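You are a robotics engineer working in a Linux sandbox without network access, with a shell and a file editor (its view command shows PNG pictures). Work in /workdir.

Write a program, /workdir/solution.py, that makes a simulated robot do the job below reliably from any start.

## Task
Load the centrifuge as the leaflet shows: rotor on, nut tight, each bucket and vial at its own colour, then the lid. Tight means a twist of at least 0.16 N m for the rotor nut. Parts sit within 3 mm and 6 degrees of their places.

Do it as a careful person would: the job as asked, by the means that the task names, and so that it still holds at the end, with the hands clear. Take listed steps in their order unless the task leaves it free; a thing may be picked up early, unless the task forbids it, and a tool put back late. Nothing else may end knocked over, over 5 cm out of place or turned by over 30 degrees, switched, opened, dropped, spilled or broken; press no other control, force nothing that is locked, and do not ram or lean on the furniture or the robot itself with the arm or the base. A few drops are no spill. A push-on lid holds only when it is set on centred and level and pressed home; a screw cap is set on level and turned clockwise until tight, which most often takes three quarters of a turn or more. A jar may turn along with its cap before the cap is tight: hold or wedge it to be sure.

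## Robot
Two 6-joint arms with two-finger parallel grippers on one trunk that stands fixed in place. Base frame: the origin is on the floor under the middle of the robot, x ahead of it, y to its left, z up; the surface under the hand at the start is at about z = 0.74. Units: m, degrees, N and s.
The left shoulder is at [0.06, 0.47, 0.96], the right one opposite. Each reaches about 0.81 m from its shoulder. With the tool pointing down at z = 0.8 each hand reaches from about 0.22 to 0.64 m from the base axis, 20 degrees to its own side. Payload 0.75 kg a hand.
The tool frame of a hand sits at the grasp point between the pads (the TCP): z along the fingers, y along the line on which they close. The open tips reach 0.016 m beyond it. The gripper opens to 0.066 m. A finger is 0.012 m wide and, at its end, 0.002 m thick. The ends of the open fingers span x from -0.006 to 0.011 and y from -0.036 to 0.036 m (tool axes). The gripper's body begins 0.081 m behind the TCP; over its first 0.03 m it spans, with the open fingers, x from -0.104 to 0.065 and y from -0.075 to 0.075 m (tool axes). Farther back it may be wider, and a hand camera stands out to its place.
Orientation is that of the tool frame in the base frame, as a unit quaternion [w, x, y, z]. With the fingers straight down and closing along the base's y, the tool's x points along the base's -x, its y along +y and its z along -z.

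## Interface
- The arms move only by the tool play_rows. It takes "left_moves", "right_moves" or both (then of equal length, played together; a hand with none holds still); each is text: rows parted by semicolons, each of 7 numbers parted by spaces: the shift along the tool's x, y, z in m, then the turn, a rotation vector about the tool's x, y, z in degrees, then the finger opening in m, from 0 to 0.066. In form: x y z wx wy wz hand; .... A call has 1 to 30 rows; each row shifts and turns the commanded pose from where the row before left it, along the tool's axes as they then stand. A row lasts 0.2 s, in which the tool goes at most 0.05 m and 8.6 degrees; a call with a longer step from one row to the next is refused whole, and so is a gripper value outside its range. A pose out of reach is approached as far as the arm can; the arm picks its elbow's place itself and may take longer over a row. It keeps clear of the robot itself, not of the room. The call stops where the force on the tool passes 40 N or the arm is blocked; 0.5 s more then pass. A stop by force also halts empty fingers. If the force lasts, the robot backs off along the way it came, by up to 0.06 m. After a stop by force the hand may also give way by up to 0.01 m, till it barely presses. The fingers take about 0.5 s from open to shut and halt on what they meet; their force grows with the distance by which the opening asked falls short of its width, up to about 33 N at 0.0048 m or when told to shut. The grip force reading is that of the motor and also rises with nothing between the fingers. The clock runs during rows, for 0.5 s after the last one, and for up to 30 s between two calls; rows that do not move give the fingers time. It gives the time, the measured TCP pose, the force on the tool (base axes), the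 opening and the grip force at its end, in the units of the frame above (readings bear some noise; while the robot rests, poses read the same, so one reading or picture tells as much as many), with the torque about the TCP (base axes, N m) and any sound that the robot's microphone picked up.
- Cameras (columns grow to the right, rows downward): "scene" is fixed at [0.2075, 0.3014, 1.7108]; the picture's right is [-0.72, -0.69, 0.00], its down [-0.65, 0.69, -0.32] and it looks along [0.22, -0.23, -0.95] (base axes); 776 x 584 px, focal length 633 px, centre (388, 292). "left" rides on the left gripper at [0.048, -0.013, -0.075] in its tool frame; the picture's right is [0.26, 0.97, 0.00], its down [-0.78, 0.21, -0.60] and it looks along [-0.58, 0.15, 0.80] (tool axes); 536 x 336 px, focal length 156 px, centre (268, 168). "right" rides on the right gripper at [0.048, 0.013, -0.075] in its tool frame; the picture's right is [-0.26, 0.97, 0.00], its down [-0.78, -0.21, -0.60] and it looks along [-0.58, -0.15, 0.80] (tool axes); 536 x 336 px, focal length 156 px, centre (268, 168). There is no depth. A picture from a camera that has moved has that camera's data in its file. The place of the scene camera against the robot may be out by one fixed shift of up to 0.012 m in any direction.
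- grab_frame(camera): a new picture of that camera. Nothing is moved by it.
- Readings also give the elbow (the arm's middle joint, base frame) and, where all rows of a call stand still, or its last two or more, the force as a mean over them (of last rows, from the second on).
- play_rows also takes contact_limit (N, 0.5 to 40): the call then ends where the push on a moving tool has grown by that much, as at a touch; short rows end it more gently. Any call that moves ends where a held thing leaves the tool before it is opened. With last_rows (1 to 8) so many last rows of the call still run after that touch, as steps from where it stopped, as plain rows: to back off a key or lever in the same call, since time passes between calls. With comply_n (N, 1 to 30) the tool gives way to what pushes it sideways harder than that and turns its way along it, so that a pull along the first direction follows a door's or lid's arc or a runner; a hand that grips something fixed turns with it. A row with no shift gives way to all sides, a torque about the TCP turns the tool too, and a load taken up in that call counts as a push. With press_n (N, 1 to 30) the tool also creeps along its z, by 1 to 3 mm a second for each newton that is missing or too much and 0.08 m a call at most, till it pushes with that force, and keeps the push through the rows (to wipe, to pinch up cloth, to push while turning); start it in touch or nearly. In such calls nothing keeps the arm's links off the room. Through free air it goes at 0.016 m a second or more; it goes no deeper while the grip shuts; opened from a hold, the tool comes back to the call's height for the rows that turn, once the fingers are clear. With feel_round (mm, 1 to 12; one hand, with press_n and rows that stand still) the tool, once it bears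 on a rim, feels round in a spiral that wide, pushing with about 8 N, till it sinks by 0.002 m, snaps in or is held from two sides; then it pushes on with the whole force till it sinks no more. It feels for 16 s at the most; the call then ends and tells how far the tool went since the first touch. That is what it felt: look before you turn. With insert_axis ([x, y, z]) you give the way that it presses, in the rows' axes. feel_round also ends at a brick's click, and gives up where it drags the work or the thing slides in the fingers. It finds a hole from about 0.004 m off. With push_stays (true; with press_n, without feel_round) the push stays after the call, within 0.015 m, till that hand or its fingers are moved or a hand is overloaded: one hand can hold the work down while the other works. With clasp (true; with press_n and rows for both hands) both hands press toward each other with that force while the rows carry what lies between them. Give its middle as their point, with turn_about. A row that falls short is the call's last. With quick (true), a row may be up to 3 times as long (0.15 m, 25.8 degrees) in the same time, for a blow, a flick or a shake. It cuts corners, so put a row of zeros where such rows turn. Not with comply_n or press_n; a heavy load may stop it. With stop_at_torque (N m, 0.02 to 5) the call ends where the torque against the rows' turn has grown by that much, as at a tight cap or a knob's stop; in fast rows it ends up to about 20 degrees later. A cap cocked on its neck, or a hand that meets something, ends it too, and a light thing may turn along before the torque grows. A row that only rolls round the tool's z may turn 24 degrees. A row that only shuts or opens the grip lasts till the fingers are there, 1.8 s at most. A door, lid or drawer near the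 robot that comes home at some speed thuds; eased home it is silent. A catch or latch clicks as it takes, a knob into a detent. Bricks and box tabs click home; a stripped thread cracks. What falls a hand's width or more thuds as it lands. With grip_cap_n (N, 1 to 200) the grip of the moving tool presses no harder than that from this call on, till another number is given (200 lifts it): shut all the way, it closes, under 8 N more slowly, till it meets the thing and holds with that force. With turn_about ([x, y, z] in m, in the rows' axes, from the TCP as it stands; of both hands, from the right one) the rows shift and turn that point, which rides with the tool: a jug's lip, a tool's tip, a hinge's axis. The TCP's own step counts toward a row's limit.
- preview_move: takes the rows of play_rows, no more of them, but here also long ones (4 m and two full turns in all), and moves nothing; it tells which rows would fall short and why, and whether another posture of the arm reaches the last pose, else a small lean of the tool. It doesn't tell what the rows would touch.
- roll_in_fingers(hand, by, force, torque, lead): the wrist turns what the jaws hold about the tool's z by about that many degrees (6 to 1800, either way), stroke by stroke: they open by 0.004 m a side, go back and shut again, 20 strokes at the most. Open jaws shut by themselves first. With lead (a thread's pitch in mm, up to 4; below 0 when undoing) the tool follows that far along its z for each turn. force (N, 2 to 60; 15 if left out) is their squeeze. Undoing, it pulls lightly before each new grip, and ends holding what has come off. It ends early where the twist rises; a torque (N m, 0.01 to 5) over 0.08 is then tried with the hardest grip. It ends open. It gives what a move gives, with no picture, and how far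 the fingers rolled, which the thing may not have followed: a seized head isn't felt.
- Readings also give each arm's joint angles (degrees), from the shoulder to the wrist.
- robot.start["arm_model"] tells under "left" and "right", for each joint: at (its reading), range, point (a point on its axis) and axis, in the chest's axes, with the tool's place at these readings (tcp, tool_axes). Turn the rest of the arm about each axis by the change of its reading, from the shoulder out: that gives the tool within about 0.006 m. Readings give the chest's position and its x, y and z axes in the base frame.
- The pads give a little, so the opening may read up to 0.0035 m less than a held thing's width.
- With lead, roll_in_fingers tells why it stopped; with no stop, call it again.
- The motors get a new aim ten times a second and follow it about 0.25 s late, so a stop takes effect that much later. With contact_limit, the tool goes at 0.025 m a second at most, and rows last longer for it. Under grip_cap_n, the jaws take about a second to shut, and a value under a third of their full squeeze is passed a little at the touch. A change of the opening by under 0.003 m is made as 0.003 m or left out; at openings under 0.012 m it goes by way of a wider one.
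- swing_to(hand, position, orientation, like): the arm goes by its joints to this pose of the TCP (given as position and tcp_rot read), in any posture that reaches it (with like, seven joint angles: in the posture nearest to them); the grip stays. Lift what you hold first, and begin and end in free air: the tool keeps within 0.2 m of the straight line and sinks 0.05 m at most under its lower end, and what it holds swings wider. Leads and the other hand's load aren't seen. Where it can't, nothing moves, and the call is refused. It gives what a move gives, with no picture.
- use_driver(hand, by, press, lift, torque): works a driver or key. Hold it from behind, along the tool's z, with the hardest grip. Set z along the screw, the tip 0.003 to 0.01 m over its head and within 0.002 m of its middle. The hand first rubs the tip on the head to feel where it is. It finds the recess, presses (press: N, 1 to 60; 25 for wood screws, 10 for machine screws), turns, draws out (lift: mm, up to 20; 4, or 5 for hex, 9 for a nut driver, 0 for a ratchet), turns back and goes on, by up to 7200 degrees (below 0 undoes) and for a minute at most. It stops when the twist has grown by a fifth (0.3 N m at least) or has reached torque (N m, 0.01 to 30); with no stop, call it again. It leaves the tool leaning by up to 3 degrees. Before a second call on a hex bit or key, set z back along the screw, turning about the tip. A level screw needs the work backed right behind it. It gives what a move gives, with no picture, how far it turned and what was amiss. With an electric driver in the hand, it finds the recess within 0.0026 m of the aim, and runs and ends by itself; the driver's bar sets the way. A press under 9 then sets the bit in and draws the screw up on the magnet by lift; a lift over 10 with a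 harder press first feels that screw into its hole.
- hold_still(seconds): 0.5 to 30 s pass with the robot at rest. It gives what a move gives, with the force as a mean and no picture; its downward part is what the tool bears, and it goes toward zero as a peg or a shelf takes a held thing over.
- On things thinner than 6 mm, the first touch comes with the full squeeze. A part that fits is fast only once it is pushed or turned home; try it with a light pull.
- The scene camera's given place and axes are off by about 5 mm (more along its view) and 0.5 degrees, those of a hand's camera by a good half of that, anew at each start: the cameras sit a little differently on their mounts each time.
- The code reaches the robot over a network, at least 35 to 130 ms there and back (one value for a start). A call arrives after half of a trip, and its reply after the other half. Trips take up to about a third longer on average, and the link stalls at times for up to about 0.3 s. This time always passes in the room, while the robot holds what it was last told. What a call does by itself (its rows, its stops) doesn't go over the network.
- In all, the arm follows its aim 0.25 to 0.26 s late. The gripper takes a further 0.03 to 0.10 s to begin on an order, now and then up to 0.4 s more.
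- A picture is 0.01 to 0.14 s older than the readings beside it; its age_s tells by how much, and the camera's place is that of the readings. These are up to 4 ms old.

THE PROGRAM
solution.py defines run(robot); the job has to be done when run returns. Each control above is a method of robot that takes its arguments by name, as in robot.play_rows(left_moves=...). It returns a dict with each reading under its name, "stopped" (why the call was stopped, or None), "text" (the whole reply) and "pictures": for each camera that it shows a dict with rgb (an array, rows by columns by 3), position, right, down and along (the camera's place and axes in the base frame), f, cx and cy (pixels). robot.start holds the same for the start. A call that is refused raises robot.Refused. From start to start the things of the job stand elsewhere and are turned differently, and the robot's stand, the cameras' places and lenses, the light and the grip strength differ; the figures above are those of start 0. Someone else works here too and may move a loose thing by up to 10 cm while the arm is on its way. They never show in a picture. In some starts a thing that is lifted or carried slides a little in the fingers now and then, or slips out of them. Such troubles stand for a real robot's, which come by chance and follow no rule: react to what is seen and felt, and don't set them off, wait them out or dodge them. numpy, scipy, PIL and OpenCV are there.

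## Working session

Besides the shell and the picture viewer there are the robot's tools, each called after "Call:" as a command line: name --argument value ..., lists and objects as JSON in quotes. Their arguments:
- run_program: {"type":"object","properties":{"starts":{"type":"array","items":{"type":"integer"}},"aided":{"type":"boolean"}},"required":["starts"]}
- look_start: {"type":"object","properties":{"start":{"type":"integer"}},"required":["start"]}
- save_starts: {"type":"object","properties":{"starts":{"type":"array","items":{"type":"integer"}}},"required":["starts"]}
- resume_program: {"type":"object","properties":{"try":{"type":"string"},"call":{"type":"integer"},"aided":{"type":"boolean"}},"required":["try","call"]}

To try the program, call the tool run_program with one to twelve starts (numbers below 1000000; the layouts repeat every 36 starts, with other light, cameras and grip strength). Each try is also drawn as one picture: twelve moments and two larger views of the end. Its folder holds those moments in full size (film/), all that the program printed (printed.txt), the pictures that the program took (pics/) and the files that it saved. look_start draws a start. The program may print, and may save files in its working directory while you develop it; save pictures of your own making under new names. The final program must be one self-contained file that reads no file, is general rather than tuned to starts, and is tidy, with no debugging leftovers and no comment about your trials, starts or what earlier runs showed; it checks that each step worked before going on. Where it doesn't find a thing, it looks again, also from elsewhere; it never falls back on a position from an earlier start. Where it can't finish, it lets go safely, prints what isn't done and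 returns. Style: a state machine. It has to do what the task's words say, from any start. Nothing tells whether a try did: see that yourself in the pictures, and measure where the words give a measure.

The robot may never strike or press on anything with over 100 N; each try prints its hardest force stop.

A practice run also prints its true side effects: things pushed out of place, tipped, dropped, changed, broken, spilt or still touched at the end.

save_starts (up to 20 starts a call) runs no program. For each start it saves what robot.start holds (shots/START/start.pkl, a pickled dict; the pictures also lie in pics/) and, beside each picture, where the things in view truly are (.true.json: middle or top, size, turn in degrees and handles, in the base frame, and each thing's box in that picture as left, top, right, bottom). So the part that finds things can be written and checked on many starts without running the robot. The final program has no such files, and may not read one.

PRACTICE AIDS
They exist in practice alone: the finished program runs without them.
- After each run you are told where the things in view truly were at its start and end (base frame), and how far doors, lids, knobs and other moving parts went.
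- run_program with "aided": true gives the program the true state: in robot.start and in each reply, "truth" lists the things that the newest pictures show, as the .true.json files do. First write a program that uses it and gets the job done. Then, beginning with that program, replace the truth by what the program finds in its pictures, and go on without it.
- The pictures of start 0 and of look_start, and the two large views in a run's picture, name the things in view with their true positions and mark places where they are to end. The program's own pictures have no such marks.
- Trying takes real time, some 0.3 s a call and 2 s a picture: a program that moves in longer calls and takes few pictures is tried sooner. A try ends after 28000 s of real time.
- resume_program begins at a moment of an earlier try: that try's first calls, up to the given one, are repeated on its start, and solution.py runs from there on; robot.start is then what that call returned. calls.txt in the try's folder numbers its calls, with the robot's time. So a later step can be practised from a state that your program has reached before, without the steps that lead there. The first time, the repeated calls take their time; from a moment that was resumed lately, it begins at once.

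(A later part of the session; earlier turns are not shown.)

```bash
cd /workdir && cat src/80_job.py
```

```text
# ---------------------------------------------------------------- the job

# Points that the hands look at: always the first four, the others while a part is lacking.
LOOKOUTS = ((-.11, .19), (.08, .22), (-.1, -.2), (.08, -.2), (-.17, -.12), (-.1, -.32), (-.18, -.28), (.16, -.24),
            (-.16, 0), (.035, 0), (-.19, .14), (-.16, .3), (-.02, .14), (-.04, .31), (.15, .28))
MOST_SETBACKS, MOST_SWING = 25, 18 * DEG
# The twist that tells that the nut is tight, and the limit and the angle of its last turn.
TIGHT, FIRM, LAST_TURN = .175, .35, 115 * DEG
NUT_TURNS = 10


class Slot:
    """The place of one part: on the spindle, or at a point of the part in another slot."""

    def __init__(self, sort, colour=None, carrier=None, at=(0, 0)):
        self.sort, self.colour, self.carrier, self.at, self.part = sort, colour, carrier, at, None

    def __str__(self):
        return str(self.sort(None, self.colour))

    @property
    def T(self):
        xy = outer(self.carrier.part.T, (*self.at, 0))[:2] if self.carrier else SPINDLE
        return pose((*xy, self.sort.seat))

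    @property
    def drift(self):
        """How far the place has moved with the rotor, which has some play on its key."""
        return np.r_[wrap(self.T[:2, 3] - SPINDLE, Rotor.pitch), 0]

    def takes(self, part):
        return type(part) is self.sort and part.colour == self.colour

    def holds(self, part):
        off = part.T[:3, 3] - self.T[:3, 3]
        turn = abs(wrap(heading(part.T), np.pi)) * part.keyed
        level = max(tilt(part.T), turn) < 6 * DEG
        return self.takes(part) and level and norm(off[:2]) < part.astray and off[2] < part.proud

    def fill(self, part):
        self.part, part.placed = part, True
        part.T = pose(part.T[:3, 3], rz(heading(part.T)))


class Job:
    """A state machine: each state is a method that does one step and returns the next state."""

    def __init__(self, robot):
        self.robot, self.cell = robot, Cell(robot)
        rotor = Slot(Rotor)
        buckets = [Slot(Bucket, colour, rotor, at) for colour, at in Rotor.holes]
        self.nut = Slot(Nut)
        self.stages = [[rotor], [self.nut], buckets, [Slot(Vial, slot.colour, slot) for slot in buckets], [Slot(Lid)]]
        self.slot = self.part = self.transfer = self.origin = self.taken_at = None
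        self.screwed = self.tight = self.diverted = False
        self.setbacks, self.surveys, self.replans = [], 0, 0

    def run(self):
        state = self.survey
        while state:
            try:
                state = state()
            except (Setback, self.robot.Refused, np.linalg.LinAlgError, cv2.error) as setback:
                state = self.after(setback)
        missing = [str(slot) for stage in self.stages for slot in stage if not slot.part]
        if missing:
            print(f"Not done, as {self.setbacks[-1]}. Not in place: {', '.join(missing)}.")
        if not self.tight:
            print("Not done: the rotor nut was not felt to be tight.")

    def after(self, setback):
        """Note a setback, and pick the state that deals with it."""
        self.setbacks.append(str(setback))
        if self.cell.active:
            self.cell.active.shunned.append(self.cell.active.tool)
        excess = len(self.setbacks) - MOST_SETBACKS
        if excess < 3:
            return self.recover
        return self.finish if excess == 3 else None

    # Helpers

    @property
    def arm(self):
        return self.transfer.arm

    @property
    def stage(self):
        return next(stage for stage in self.stages if self.slot in stage)

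    def lacking(self):
        """The empty slots for which no part is known."""
        spare, out = self.cell.loose(), []
        for slot in (slot for stage in self.stages for slot in stage if not slot.part):
            part = next(filter(slot.takes, spare), None)
            spare.remove(part) if part else out.append(slot)
        return out

    def target(self):
        """Where the held part is to go, by the newest measurements."""
        T = self.transfer.target
        return pose(self.slot.T[:3, 3], T[:3, :3]) if self.transfer.final else T

    def tool_for(self, height):
        """The tool's pose that holds the part at a height over its target."""
        return shifted(self.target(), EZ * height) @ inverse(self.cell.in_hand)

    def height(self):
        """How far the held part is over its target."""
        return self.part.T[2, 3] - self.target()[2, 3]

    def engaged(self):
        """Whether the held part is already some way into its place."""
        off = (self.arm.tool @ self.cell.in_hand - self.target())[:3, 3]
        return self.transfer.final and norm(off[:2]) < .005 and off[2] < self.part.deep

    def check_hold(self):
        if not -.0045 < self.arm.opening - width_in(self.part, self.transfer.hold) < .002:
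            raise Setback(f"the {self.part} is not between the fingers")

    def watch(self):
        """Measure the held part and what it goes into, in one picture."""
        self.check_hold()
        cell, final = self.cell, self.transfer.final
        off = (self.arm.tool @ cell.in_hand - self.target())[:3, 3]
        in_sight = final and self.slot.carrier and norm(off[:2]) < .03 and off[2] > self.part.entry + .012
        carrier = self.slot.carrier.part if in_sight else None
        cell.look_in_hand(self.arm, cell.look(self.arm, carrier, carrier and carrier.play)[0])
        if not self.diverted and cell.in_hand[:3, 2] @ self.transfer.hold[2, :3] < np.cos(MOST_SWING):
            raise Setback(f"the {self.part} has swung round in the fingers")

    def let_go(self):
        self.arm.set_grip(min(max(width_in(self.part, self.transfer.hold), self.part.width) + .007, WIDEST))
        self.cell.held = None

    def track(self, shift):
        if not self.cell.look(self.arm, self.part, self.part.freedom(shift, 3 * DEG))[1]:
            raise Setback(f"the {self.part} is not where it was")

    def stroke(self, arm, hold, arc, torque):
        """Grip the nut, turn it clockwise through an arc, let go and turn back; True if it bore the torque."""
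        nut, opening, borne = self.nut.part, arm.grip, False
        self.cell.look(arm, nut, variances(.0005, .0005, .001, 0, 0, 0))
        angles = np.linspace(0, arc, int(arc / (7.3 * DEG)) + 2)
        tools = [pose((*SPINDLE, nut.T[2, 3]), rz(-angle)) @ hold for angle in angles]
        arm.settle(tools[0], .0022)
        arm.set_grip(0)
        if abs(arm.opening - nut.width) > .004:
            raise Setback("the nut is not between the fingers")
        try:
            arm.move(*tools[1:], free=False, stop_at_torque=torque)
        except TorqueReached:
            borne = True
        arm.set_grip(opening)
        reached = np.argmin([norm(gap(tool, arm.tool)) for tool in tools])
        arm.move(*tools[:max(reached, 1)][::-1])
        return borne

    # States

    def survey(self):
        """Find the kit and the parts from afar."""
        cell = self.cell
        cell.park()
        for choice in np.roll(range(len(PARKING)), self.surveys):
            for arm in cell.arms:
                arm.swing(cell.parking(arm, choice))
            if cell.overview():
                break
        else:
            raise Setback("the kit is not to be seen")
        self.surveys += 1
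        if self.slot:
            return self.review
        for arm in cell.arms:
            arm.calibrate_mount()
        return self.search

    def review(self):
        """Look into the bowl, each time from another angle, and see which places of this stage are truly filled."""
        cell = self.cell
        view = cell.look_at(np.array([*SPINDLE, RIM]), .19, (20, 20, 0, -20, 35)[self.surveys % 5] * DEG)
        for slot in self.stage if view else ():
            near = [part for part in filter(slot.takes, cell.loose()) if norm((part.T - slot.T)[:2, 3]) < .015]
            part = slot.part or (near[0] if near else slot.sort(slot.T, slot.colour))
            before, known = part.T, part in cell.parts
            cov = part.freedom(.0015, 3 * DEG) + variances(0, 0, part.proud / 4, 0, 0, 0)
            fit = align(view, loose=part, loose_cov=cov)
            share = fit.hits[1] / fit.samples[1] if fit.samples[1] >= 25 else .45
            colour = colour_shown(view, part) if part.colour else 1
            possible = known or any(empty.takes(part) for empty in self.lacking())
            if possible and share > .55 and colour > .85 and slot.holds(part):
                cell.parts += [] if known else [part]
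                slot.fill(part)
            elif known and (share < .3 or (fit.samples[1] >= 25 and max(share, colour) < .55)):
                cell.parts.remove(part)
                slot.part = None
            else:
                part.T = before
        return self.search

    def search(self):
        """Look closer with the hands: once all round the board, and further on while a part is lacking."""
        for k, point in enumerate(LOOKOUTS):
            if self.lacking() or (k < 4 and not self.slot):
                view = self.cell.look_at(np.array([*point, .025]), .22 if k < 4 else .19, -7 * DEG)
                if view:
                    self.cell.take_stock(view)
        return self.choose

    def choose(self):
        """Pick the next slot, the part for it and the way to get it there."""
        cell = self.cell
        if len(self.setbacks) > MOST_SETBACKS:
            return self.finish
        if self.nut.part and not self.screwed:
            return self.tighten
        slots = next(filter(None, ([slot for slot in stage if not slot.part] for stage in self.stages)), None)
        if not slots:
            return self.finish
        if any(slot in self.lacking() for slot in slots):
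            self.setbacks.append("a part is not to be found")
            cell.levels = ALL_LEVELS
            return self.survey if self.setbacks.count(self.setbacks[-1]) < 6 else self.finish
        # The hardest place to reach comes first, while there is most room round it.
        for slot in sorted(slots, key=lambda s: -min(norm((arm.root(arm.errors) - s.T)[:2, 3]) for arm in cell.arms)):
            for detours in (False, True):
                plans = [(plan_transfer(cell.arms, part, slot.T, cell.obstacles(part), detours), part)
                         for part in filter(slot.takes, cell.loose())]
                self.transfer, self.part = min(plans, key=lambda plan: plan[0].cost + 5 * (plan[1].detail < SURE))
                if self.transfer.cost < (np.inf if detours else STOP_COST + 2):
                    self.slot = slot
                    return self.approach
        for part in filter(slots[0].takes, cell.loose()):
            cell.parts.remove(part)
        raise Setback(f"there is no way to take the {slots[0]} to its place")

    def approach(self):
        """Go over the part and make sure that it lies as the plan has it."""
        cell, part, planned = self.cell, self.part, self.part.T
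        cell.travel(self.arm, shifted(planned @ self.transfer.hold, EZ * .05), min(self.transfer.opening + .01, WIDEST))
        part.detail = 0
        cell.take_stock(cell.look(self.arm)[0], part if len(part.tilts) > 1 else None)
        for now in filter(self.slot.takes, cell.loose()):
            if now.keyed:
                now.T = min(now.T, now.T @ pose(R=rz(np.pi)), key=lambda T: norm(gap(planned, T)))
            elif not now.lying and planned[2, 2] > 0:
                now.T = pose(now.T[:3, 3], between(planned[:3, 2], now.T[:3, 2]) @ planned[:3, :3])
            step = gap(planned, now.T)
            if norm(step[:3]) < .004 and norm(step[3:]) < 8 * DEG:
                self.part, self.replans = now, 0
                return self.grasp
        self.replans += 1
        if self.replans > 4:
            self.replans = 0
            raise Setback(f"the {part} is not where it was")
        return self.choose

    def grasp(self):
        cell, arm, part, hold = self.cell, self.arm, self.part, self.transfer.hold
        part.views = []
        for height, doubt in ((.022, .002), (0, .001)):
            arm.move(shifted(part.T @ hold, EZ * height), pace=.007, grip=self.transfer.opening)
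            self.track(doubt)
        arm.settle(part.T @ hold, .0012)
        arm.set_grip(0)
        self.check_hold()
        cell.look(arm, part, part.freedom(.002, 3 * DEG))
        cell.take(arm, part)
        self.origin, self.taken_at, self.diverted = part.T, arm.tool, False
        cell.rise(arm, .045)
        self.watch()
        return self.insert if self.transfer.final else self.set_down

    def set_down(self):
        """Put the held part down on its resting place."""
        self.cell.travel(self.arm, self.tool_for(.03))
        self.watch()
        self.arm.move(self.tool_for(.012), pace=.006)
        self.watch()
        for depth in (.002, .005):
            self.arm.move(self.tool_for(-depth), pace=.004, free=False)
            self.watch()
            if self.height() < .0015:
                break
        return self.release

    def insert(self):
        """Lower the part into its place; if it lands on the rim, come back up and aim away from that side."""
        cell, arm, entry, aside = self.cell, self.arm, self.part.entry, np.zeros(3)
        cell.travel(arm, self.tool_for(entry + .035))
        self.watch()
        for _ in range(8):
            for over in (.018, .011, .005):
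                arm.move(cell.raised(arm, shifted(self.tool_for(entry + over), aside), -1), pace=.005)
                if over != .011:
                    self.watch()
            arm.move(shifted(self.tool_for(entry - .007), aside), pace=.004, free=False)
            self.watch()
            if self.height() < max(entry - .003, self.part.proud):
                arm.move(shifted(self.tool_for(self.transfer.height), -self.slot.drift), pace=.004, free=False)
                self.watch()
                if self.height() < self.part.deep:
                    return self.release
            aside = .0006 * unit((self.target() - self.part.T)[:3, 3] * [1, 1, 0])
            cell.rise(arm, entry + .025 - self.height())
        raise Setback(f"the {self.part} does not go into its place")

    def release(self):
        cell, part = self.cell, self.part
        self.let_go()
        T, final = self.target(), self.transfer.final
        xy = (T if final and self.slot.carrier else part.T)[:2, 3]
        part.T = pose((*xy, T[2, 3] + .005 * (final and self.slot is self.nut)), T[:3, :3])
        cell.rise(self.arm, .04)
        return self.check

    def check(self):
        """See that the part stands where it was put; before the lid goes on, look over all the vials."""
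        part, final = self.part, self.transfer.final
        cov = part.freedom(.002, 3 * DEG) + variances(0, 0, .003, .03, .03, 0) * final
        seen = self.cell.look(self.arm, part, cov)[1]
        if not seen or (final and not self.slot.holds(part)):
            raise Setback(f"the {part} did not stay where it was put")
        if not final:
            return self.choose
        self.slot.fill(part)
        last_vial = isinstance(part, Vial) and all(slot.part for slot in self.stage)
        return self.review if last_vial else self.choose

    def tighten(self):
        """Screw the nut down till it sits on the rotor and has borne the twist twice, then give it a firm last turn."""
        cell, nut, rotor = self.cell, self.nut.part, self.stages[0][0].part
        arm, hold, arc = plan_stroke(cell.arms, nut, cell.obstacles(nut))
        if not arm:
            raise Setback("there is no room to turn the nut")
        cell.travel(arm, pose((*SPINDLE, nut.T[2, 3] + .025)) @ hold, nut.width + .009)
        borne, levels = [], []
        for _ in range(int(NUT_TURNS * 2 * np.pi / arc)):
            borne.append(self.stroke(arm, hold, arc, TIGHT))
            levels.append(nut.T[2, 3])
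            down = levels[-1] < max(nut.seat, rotor.T[2, 3] + rotor.height) + .003
            self.tight = (sum(borne[-3:]) >= 2 and down) or sum(borne[-5:]) == 5
            stalled = sum(level < levels[-1] + .0004 for level in levels) * arc > 3 * np.pi
            if self.tight or (stalled and down):
                for _ in range(int(np.ceil(LAST_TURN / arc))):
                    self.tight |= self.stroke(arm, hold, arc, FIRM)
                self.screwed = True
                cell.rise(arm, .04)
                return self.survey
        raise Setback("the nut does not get tight")

    def recover(self):
        """After a setback: get the hand clear, put down what it still holds, and take stock anew."""
        cell, arm = self.cell, self.cell.active
        if arm:
            if cell.held:
                arm.set_grip(0)
                if abs(arm.opening - width_in(cell.held, self.transfer.hold)) < .0045:
                    return self.release if self.engaged() else self.put_back if self.diverted else self.put_aside
                cell.parts.remove(cell.held)
                cell.held = None
            arm.set_grip(min(max(arm.opening + .007, arm.grip), WIDEST))
            cell.rise(arm, .05)
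        for part in cell.loose():
            part.detail = min(part.detail, SURE)
        return self.survey if len(self.setbacks) <= MOST_SETBACKS else self.finish

    def put_aside(self):
        """Find the easiest resting place for the held part, as it now sits in the fingers."""
        cell, arm, part = self.cell, self.arm, self.part
        self.diverted = True
        cell.rise(arm, .04)
        cell.look_in_hand(arm, cell.look(arm)[0])
        bodies, part.T = cell.obstacles(part), self.origin
        places = [T for T in (*resting_places(part, bodies), self.origin) if T is not self.origin or not in_rack(part)]
        places = np.array([T @ pose(R=rz(turn)) for T in places for turn in HEADINGS]).reshape(-1, 4, 4)
        tools = places @ inverse(cell.in_hand)
        spare = np.subtract(*gripper_room(tools, arm.opening + .008, bodies)).min(1)
        costs = strain(arm, tools, .035) + np.where(spare > 0, .004 / (abs(spare) + .001), np.inf)
        costs += 2 * tools[:, 2, 2] - 3 * places[:, 2, 2] + places[:, 2, 3] / .06
        if not np.isfinite(costs).any():
            return self.put_back
        self.transfer = self.transfer._replace(target=places[np.argmin(costs)], final=False)
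        return self.set_down

    def put_back(self):
        """Return the held part to where it was taken from, and let it go there."""
        self.cell.travel(self.arm, shifted(self.taken_at, EZ * .05))
        with suppress(Setback):
            self.arm.move(self.taken_at, pace=.005, free=False)
        self.let_go()
        self.part.T = self.origin
        return self.recover

    def finish(self):
        """Lower whatever is still held till it touches, let go, and take the hand clear."""
        cell, arm = self.cell, self.cell.active
        if cell.held:
            height = (arm.tool @ cell.in_hand)[2, 3] - TABLE
            with suppress(Setback):
                arm.move(shifted(arm.tool, -EZ * height), free=False, contact_limit=10)
            self.let_go()
            cell.rise(arm, .06)
        cell.park()


def run(robot):
    Job(robot).run()
```

```bash
cd /workdir && head -c 1500 runs/043_start759/calls.txt; echo; for s in 759 767; do echo == $s; grep -n swing_to runs/043_start$s/calls.txt | cut -c1-120; done; for d in runs/043_start7*; do echo "$d $(grep -c stop_at_torque $d/calls.txt)"; done; ls runs/043_start759/pics | wc -l; ls runs/043_start759/film
```

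```text
1 1.5 s swing_to
2 3.8 s swing_to
3 3.9 s grab_frame
4 8.6 s grab_frame
5 8.7 s grab_frame
6 12.2 s play_rows
7 12.2 s grab_frame
8 17.2 s play_rows
9 17.2 s grab_frame
10 21.3 s play_rows
11 25.1 s play_rows
12 25.1 s grab_frame
13 30.9 s play_rows
14 31.0 s grab_frame
15 43.3 s play_rows
16 43.4 s grab_frame
17 50.6 s play_rows
18 50.6 s grab_frame
19 52.3 s play_rows
20 52.4 s grab_frame
21 53.5 s play_rows
22 54.4 s play_rows
23 55.6 s play_rows
24 55.6 s grab_frame
25 57.7 s play_rows
26 57.8 s grab_frame
27 63.5 s play_rows
28 63.6 s grab_frame
29 65.1 s play_rows
30 65.2 s grab_frame
31 66.9 s play_rows
32 67.0 s grab_frame
33 68.5 s play_rows
34 70.4 s play_rows
35 70.5 s grab_frame
36 76.5 s play_rows
37 81.8 s play_rows
38 81.9 s grab_frame
39 87.5 s play_rows
40 87.5 s grab_frame
41 89.0 s play_rows
42 89.1 s grab_frame
43 90.2 s play_rows
44 91.3 s play_rows
45 91.4 s grab_frame
46 93.5 s play_rows
47 93.5 s grab_frame
48 99.7 s play_rows
49 99.8 s grab_frame
50 101.3 s play_rows
51 101.4 s grab_frame
52 102.6 s play_rows
53 103.5 s play_rows
54 103.6 s grab_frame
55 105.4 s play_rows
56 105.4 s grab_frame
57 107.2 s play_rows
58 107.3 s grab_frame
59 108.7 s play_rows
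60 110.6 s play_rows
61 110.7 s grab_frame
62 115.8 s play_rows
63 115.8 s grab_frame
64 122.9 s play_rows
65 123.0 s grab_frame
66 124.6 s play_rows
67 124.7 s grab_frame
68 125.7 s play_rows
69 126.9 s play_rows
70 126.9 s grab_frame
71 129.0 s play_rows
72 129.1 s grab_frame
73 133.7 s play_rows

== 759
1:1 1.5 s swing_to
2:2 3.8 s swing_to
217:217 423.9 s swing_to
218:218 425.8 s swing_to
429:429 741.3 s swing_to
430:430 742.1 s swing_to
== 767
1:1 1.3 s swing_to
2:2 3.2 s swing_to
191:191 404.5 s swing_to
192:192 406.2 s swing_to
194:194 408.3 s swing_to
195:195 410.1 s swing_to
runs/043_start756 0
runs/043_start757 0
runs/043_start758 0
runs/043_start759 0
runs/043_start760 0
runs/043_start761 0
runs/043_start762 0
runs/043_start763 0
runs/043_start764 0
runs/043_start765 0
runs/043_start766 0
runs/043_start767 0
416
00_0s.png
01_43s.png
02_82s.png
03_105s.png
04_161s.png
05_228s.png
06_321s.png
07_426s.png
08_599s.png
09_709s.png
10_823s.png
11_946s.png
```

View /workdir/runs/043_start759/film.png

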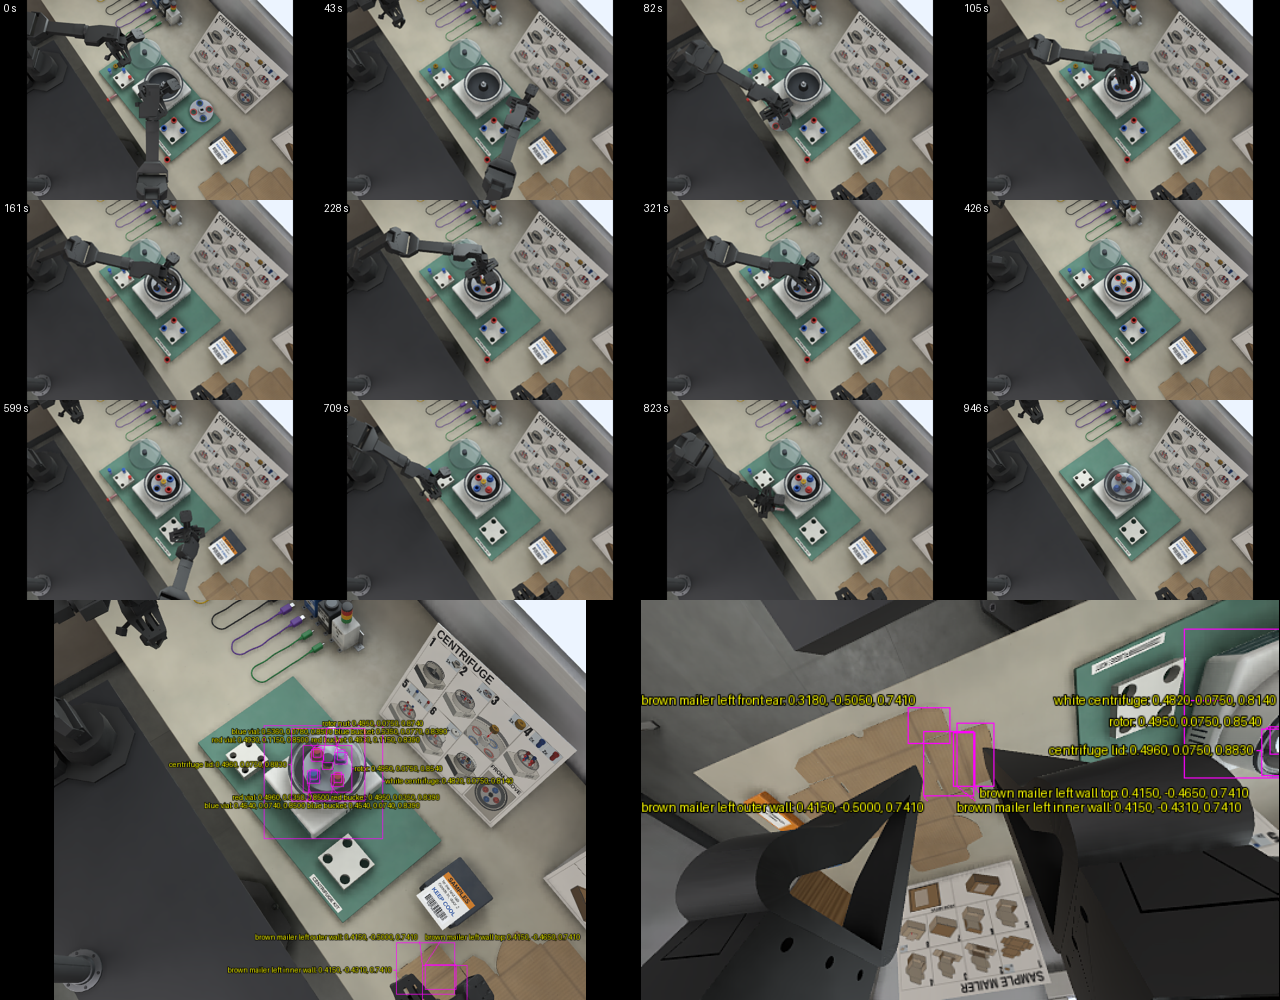

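```bash
cd /workdir && sed -n 395,440p runs/043_start759/calls.txt | tr '\n' ';'; echo; ls runs/043_start759/pics | grep png | awk -F_ '$1>=395 && $1<=445' | tr '\n' ' '; cat tools/mont.py; sed -n 186,200p runs/043_start767/calls.txt
```

```text
395 688.3 s play_rows;396 689.4 s play_rows;397 689.5 s grab_frame;398 691.0 s play_rows;399 691.0 s grab_frame;400 693.5 s play_rows;401 693.6 s grab_frame;402 694.7 s play_rows;403 696.6 s play_rows;404 696.7 s grab_frame;405 708.5 s play_rows;406 708.6 s grab_frame;407 714.1 s play_rows;408 714.2 s grab_frame;409 715.8 s play_rows;410 715.9 s grab_frame;411 717.5 s play_rows;412 717.6 s grab_frame;413 719.6 s play_rows;414 719.7 s grab_frame;415 724.0 s play_rows;416 724.1 s grab_frame;417 725.5 s play_rows;418 725.6 s grab_frame;419 727.3 s play_rows;420 727.3 s grab_frame;421 728.8 s play_rows;422 728.9 s grab_frame;423 730.1 s play_rows;424 732.1 s play_rows;425 732.1 s grab_frame;426 733.4 s play_rows;427 735.6 s play_rows;428 740.4 s play_rows;429 741.3 s swing_to;430 742.1 s swing_to;431 742.2 s grab_frame;432 750.2 s play_rows;433 753.3 s play_rows;434 753.4 s grab_frame;435 764.5 s play_rows;436 764.6 s grab_frame;437 768.5 s play_rows;438 768.6 s grab_frame;439 770.2 s play_rows;440 770.3 s grab_frame;
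396_right.png 400_left.png 402_left.png 404_left.png 407_left.png 409_left.png 411_left.png 413_left.png 416_left.png 418_left.png 420_left.png 423_left.png 426_left.png 428_left.png 430_left.png 434_left.png 436_left.png 438_left.png 440_left.png 443_left.png 445_left.png import sys, numpy as np
from PIL import Image, ImageDraw
def mont(ims, cols, out, labels=None, scale=1):
    ims=[Image.fromarray(np.ascontiguousarray(i)) if isinstance(i,np.ndarray) else i for i in ims]
    if scale!=1: ims=[i.resize((int(i.width*scale),int(i.height*scale)),Image.BICUBIC) for i in ims]
    w=max(i.width for i in ims);h=max(i.height for i in ims)
    rows=(len(ims)+cols-1)//cols
    M=Image.new('RGB',(w*cols,h*rows))
    for k,i in enumerate(ims):
        i=i.convert('RGB').copy()
        ImageDraw.Draw(i).text((3,3),str(labels[k] if labels else k),fill='yellow')
        M.paste(i,((k%cols)*w,(k//cols)*h))
    M.save(out)
if __name__=='__main__':
    mont([Image.open(f) for f in sys.argv[3:]],int(sys.argv[1]),sys.argv[2],[f.split('/')[-1] for f in sys.argv[3:]])
186 389.9 s play_rows
187 391.9 s play_rows
188 396.1 s play_rows
189 398.0 s play_rows
190 402.7 s play_rows
191 404.5 s swing_to
192 406.2 s swing_to
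193 406.3 s grab_frame
194 408.3 s swing_to
195 410.1 s swing_to
196 410.1 s grab_frame
197 416.9 s play_rows
198 417.0 s grab_frame
199 420.5 s play_rows
200 420.6 s grab_frame
```

```bash
cd /workdir && ls runs/043_start759/pics | grep png | awk -F_ '$1>=445 && $1<=500' | tr '\n' ' '; ls runs/043_start759/pics | grep scene | tr '\n' ' '; cd runs/043_start759/pics; python /workdir/tools/mont.py 3 /workdir/view/b.png $(ls | grep png | awk -F_ '$1>=465 && $1<=500' | head -12)
```

```text
445_left.png 447_left.png 450_left.png 453_left.png 455_left.png 457_left.png 459_left.png 461_left.png 463_left.png 465_left.png 467_left.png 469_left.png 472_left.png 478_scene.png 481_left.png 483_left.png 485_left.png 487_left.png 490_left.png 492_left.png 494_left.png 497_left.png 499_left.png 000_scene.json 000_scene.png 003_scene.json 003_scene.png 257_scene.json 257_scene.png 478_scene.json 478_scene.png 
```

```bash
cd /workdir/runs/043_start759/pics; python /workdir/tools/mont.py 3 /workdir/view/b.png 453_left.png 455_left.png 457_left.png 459_left.png 461_left.png 463_left.png 465_left.png 467_left.png 469_left.png 472_left.png 481_left.png 483_left.png
```

```text
(no output)
```

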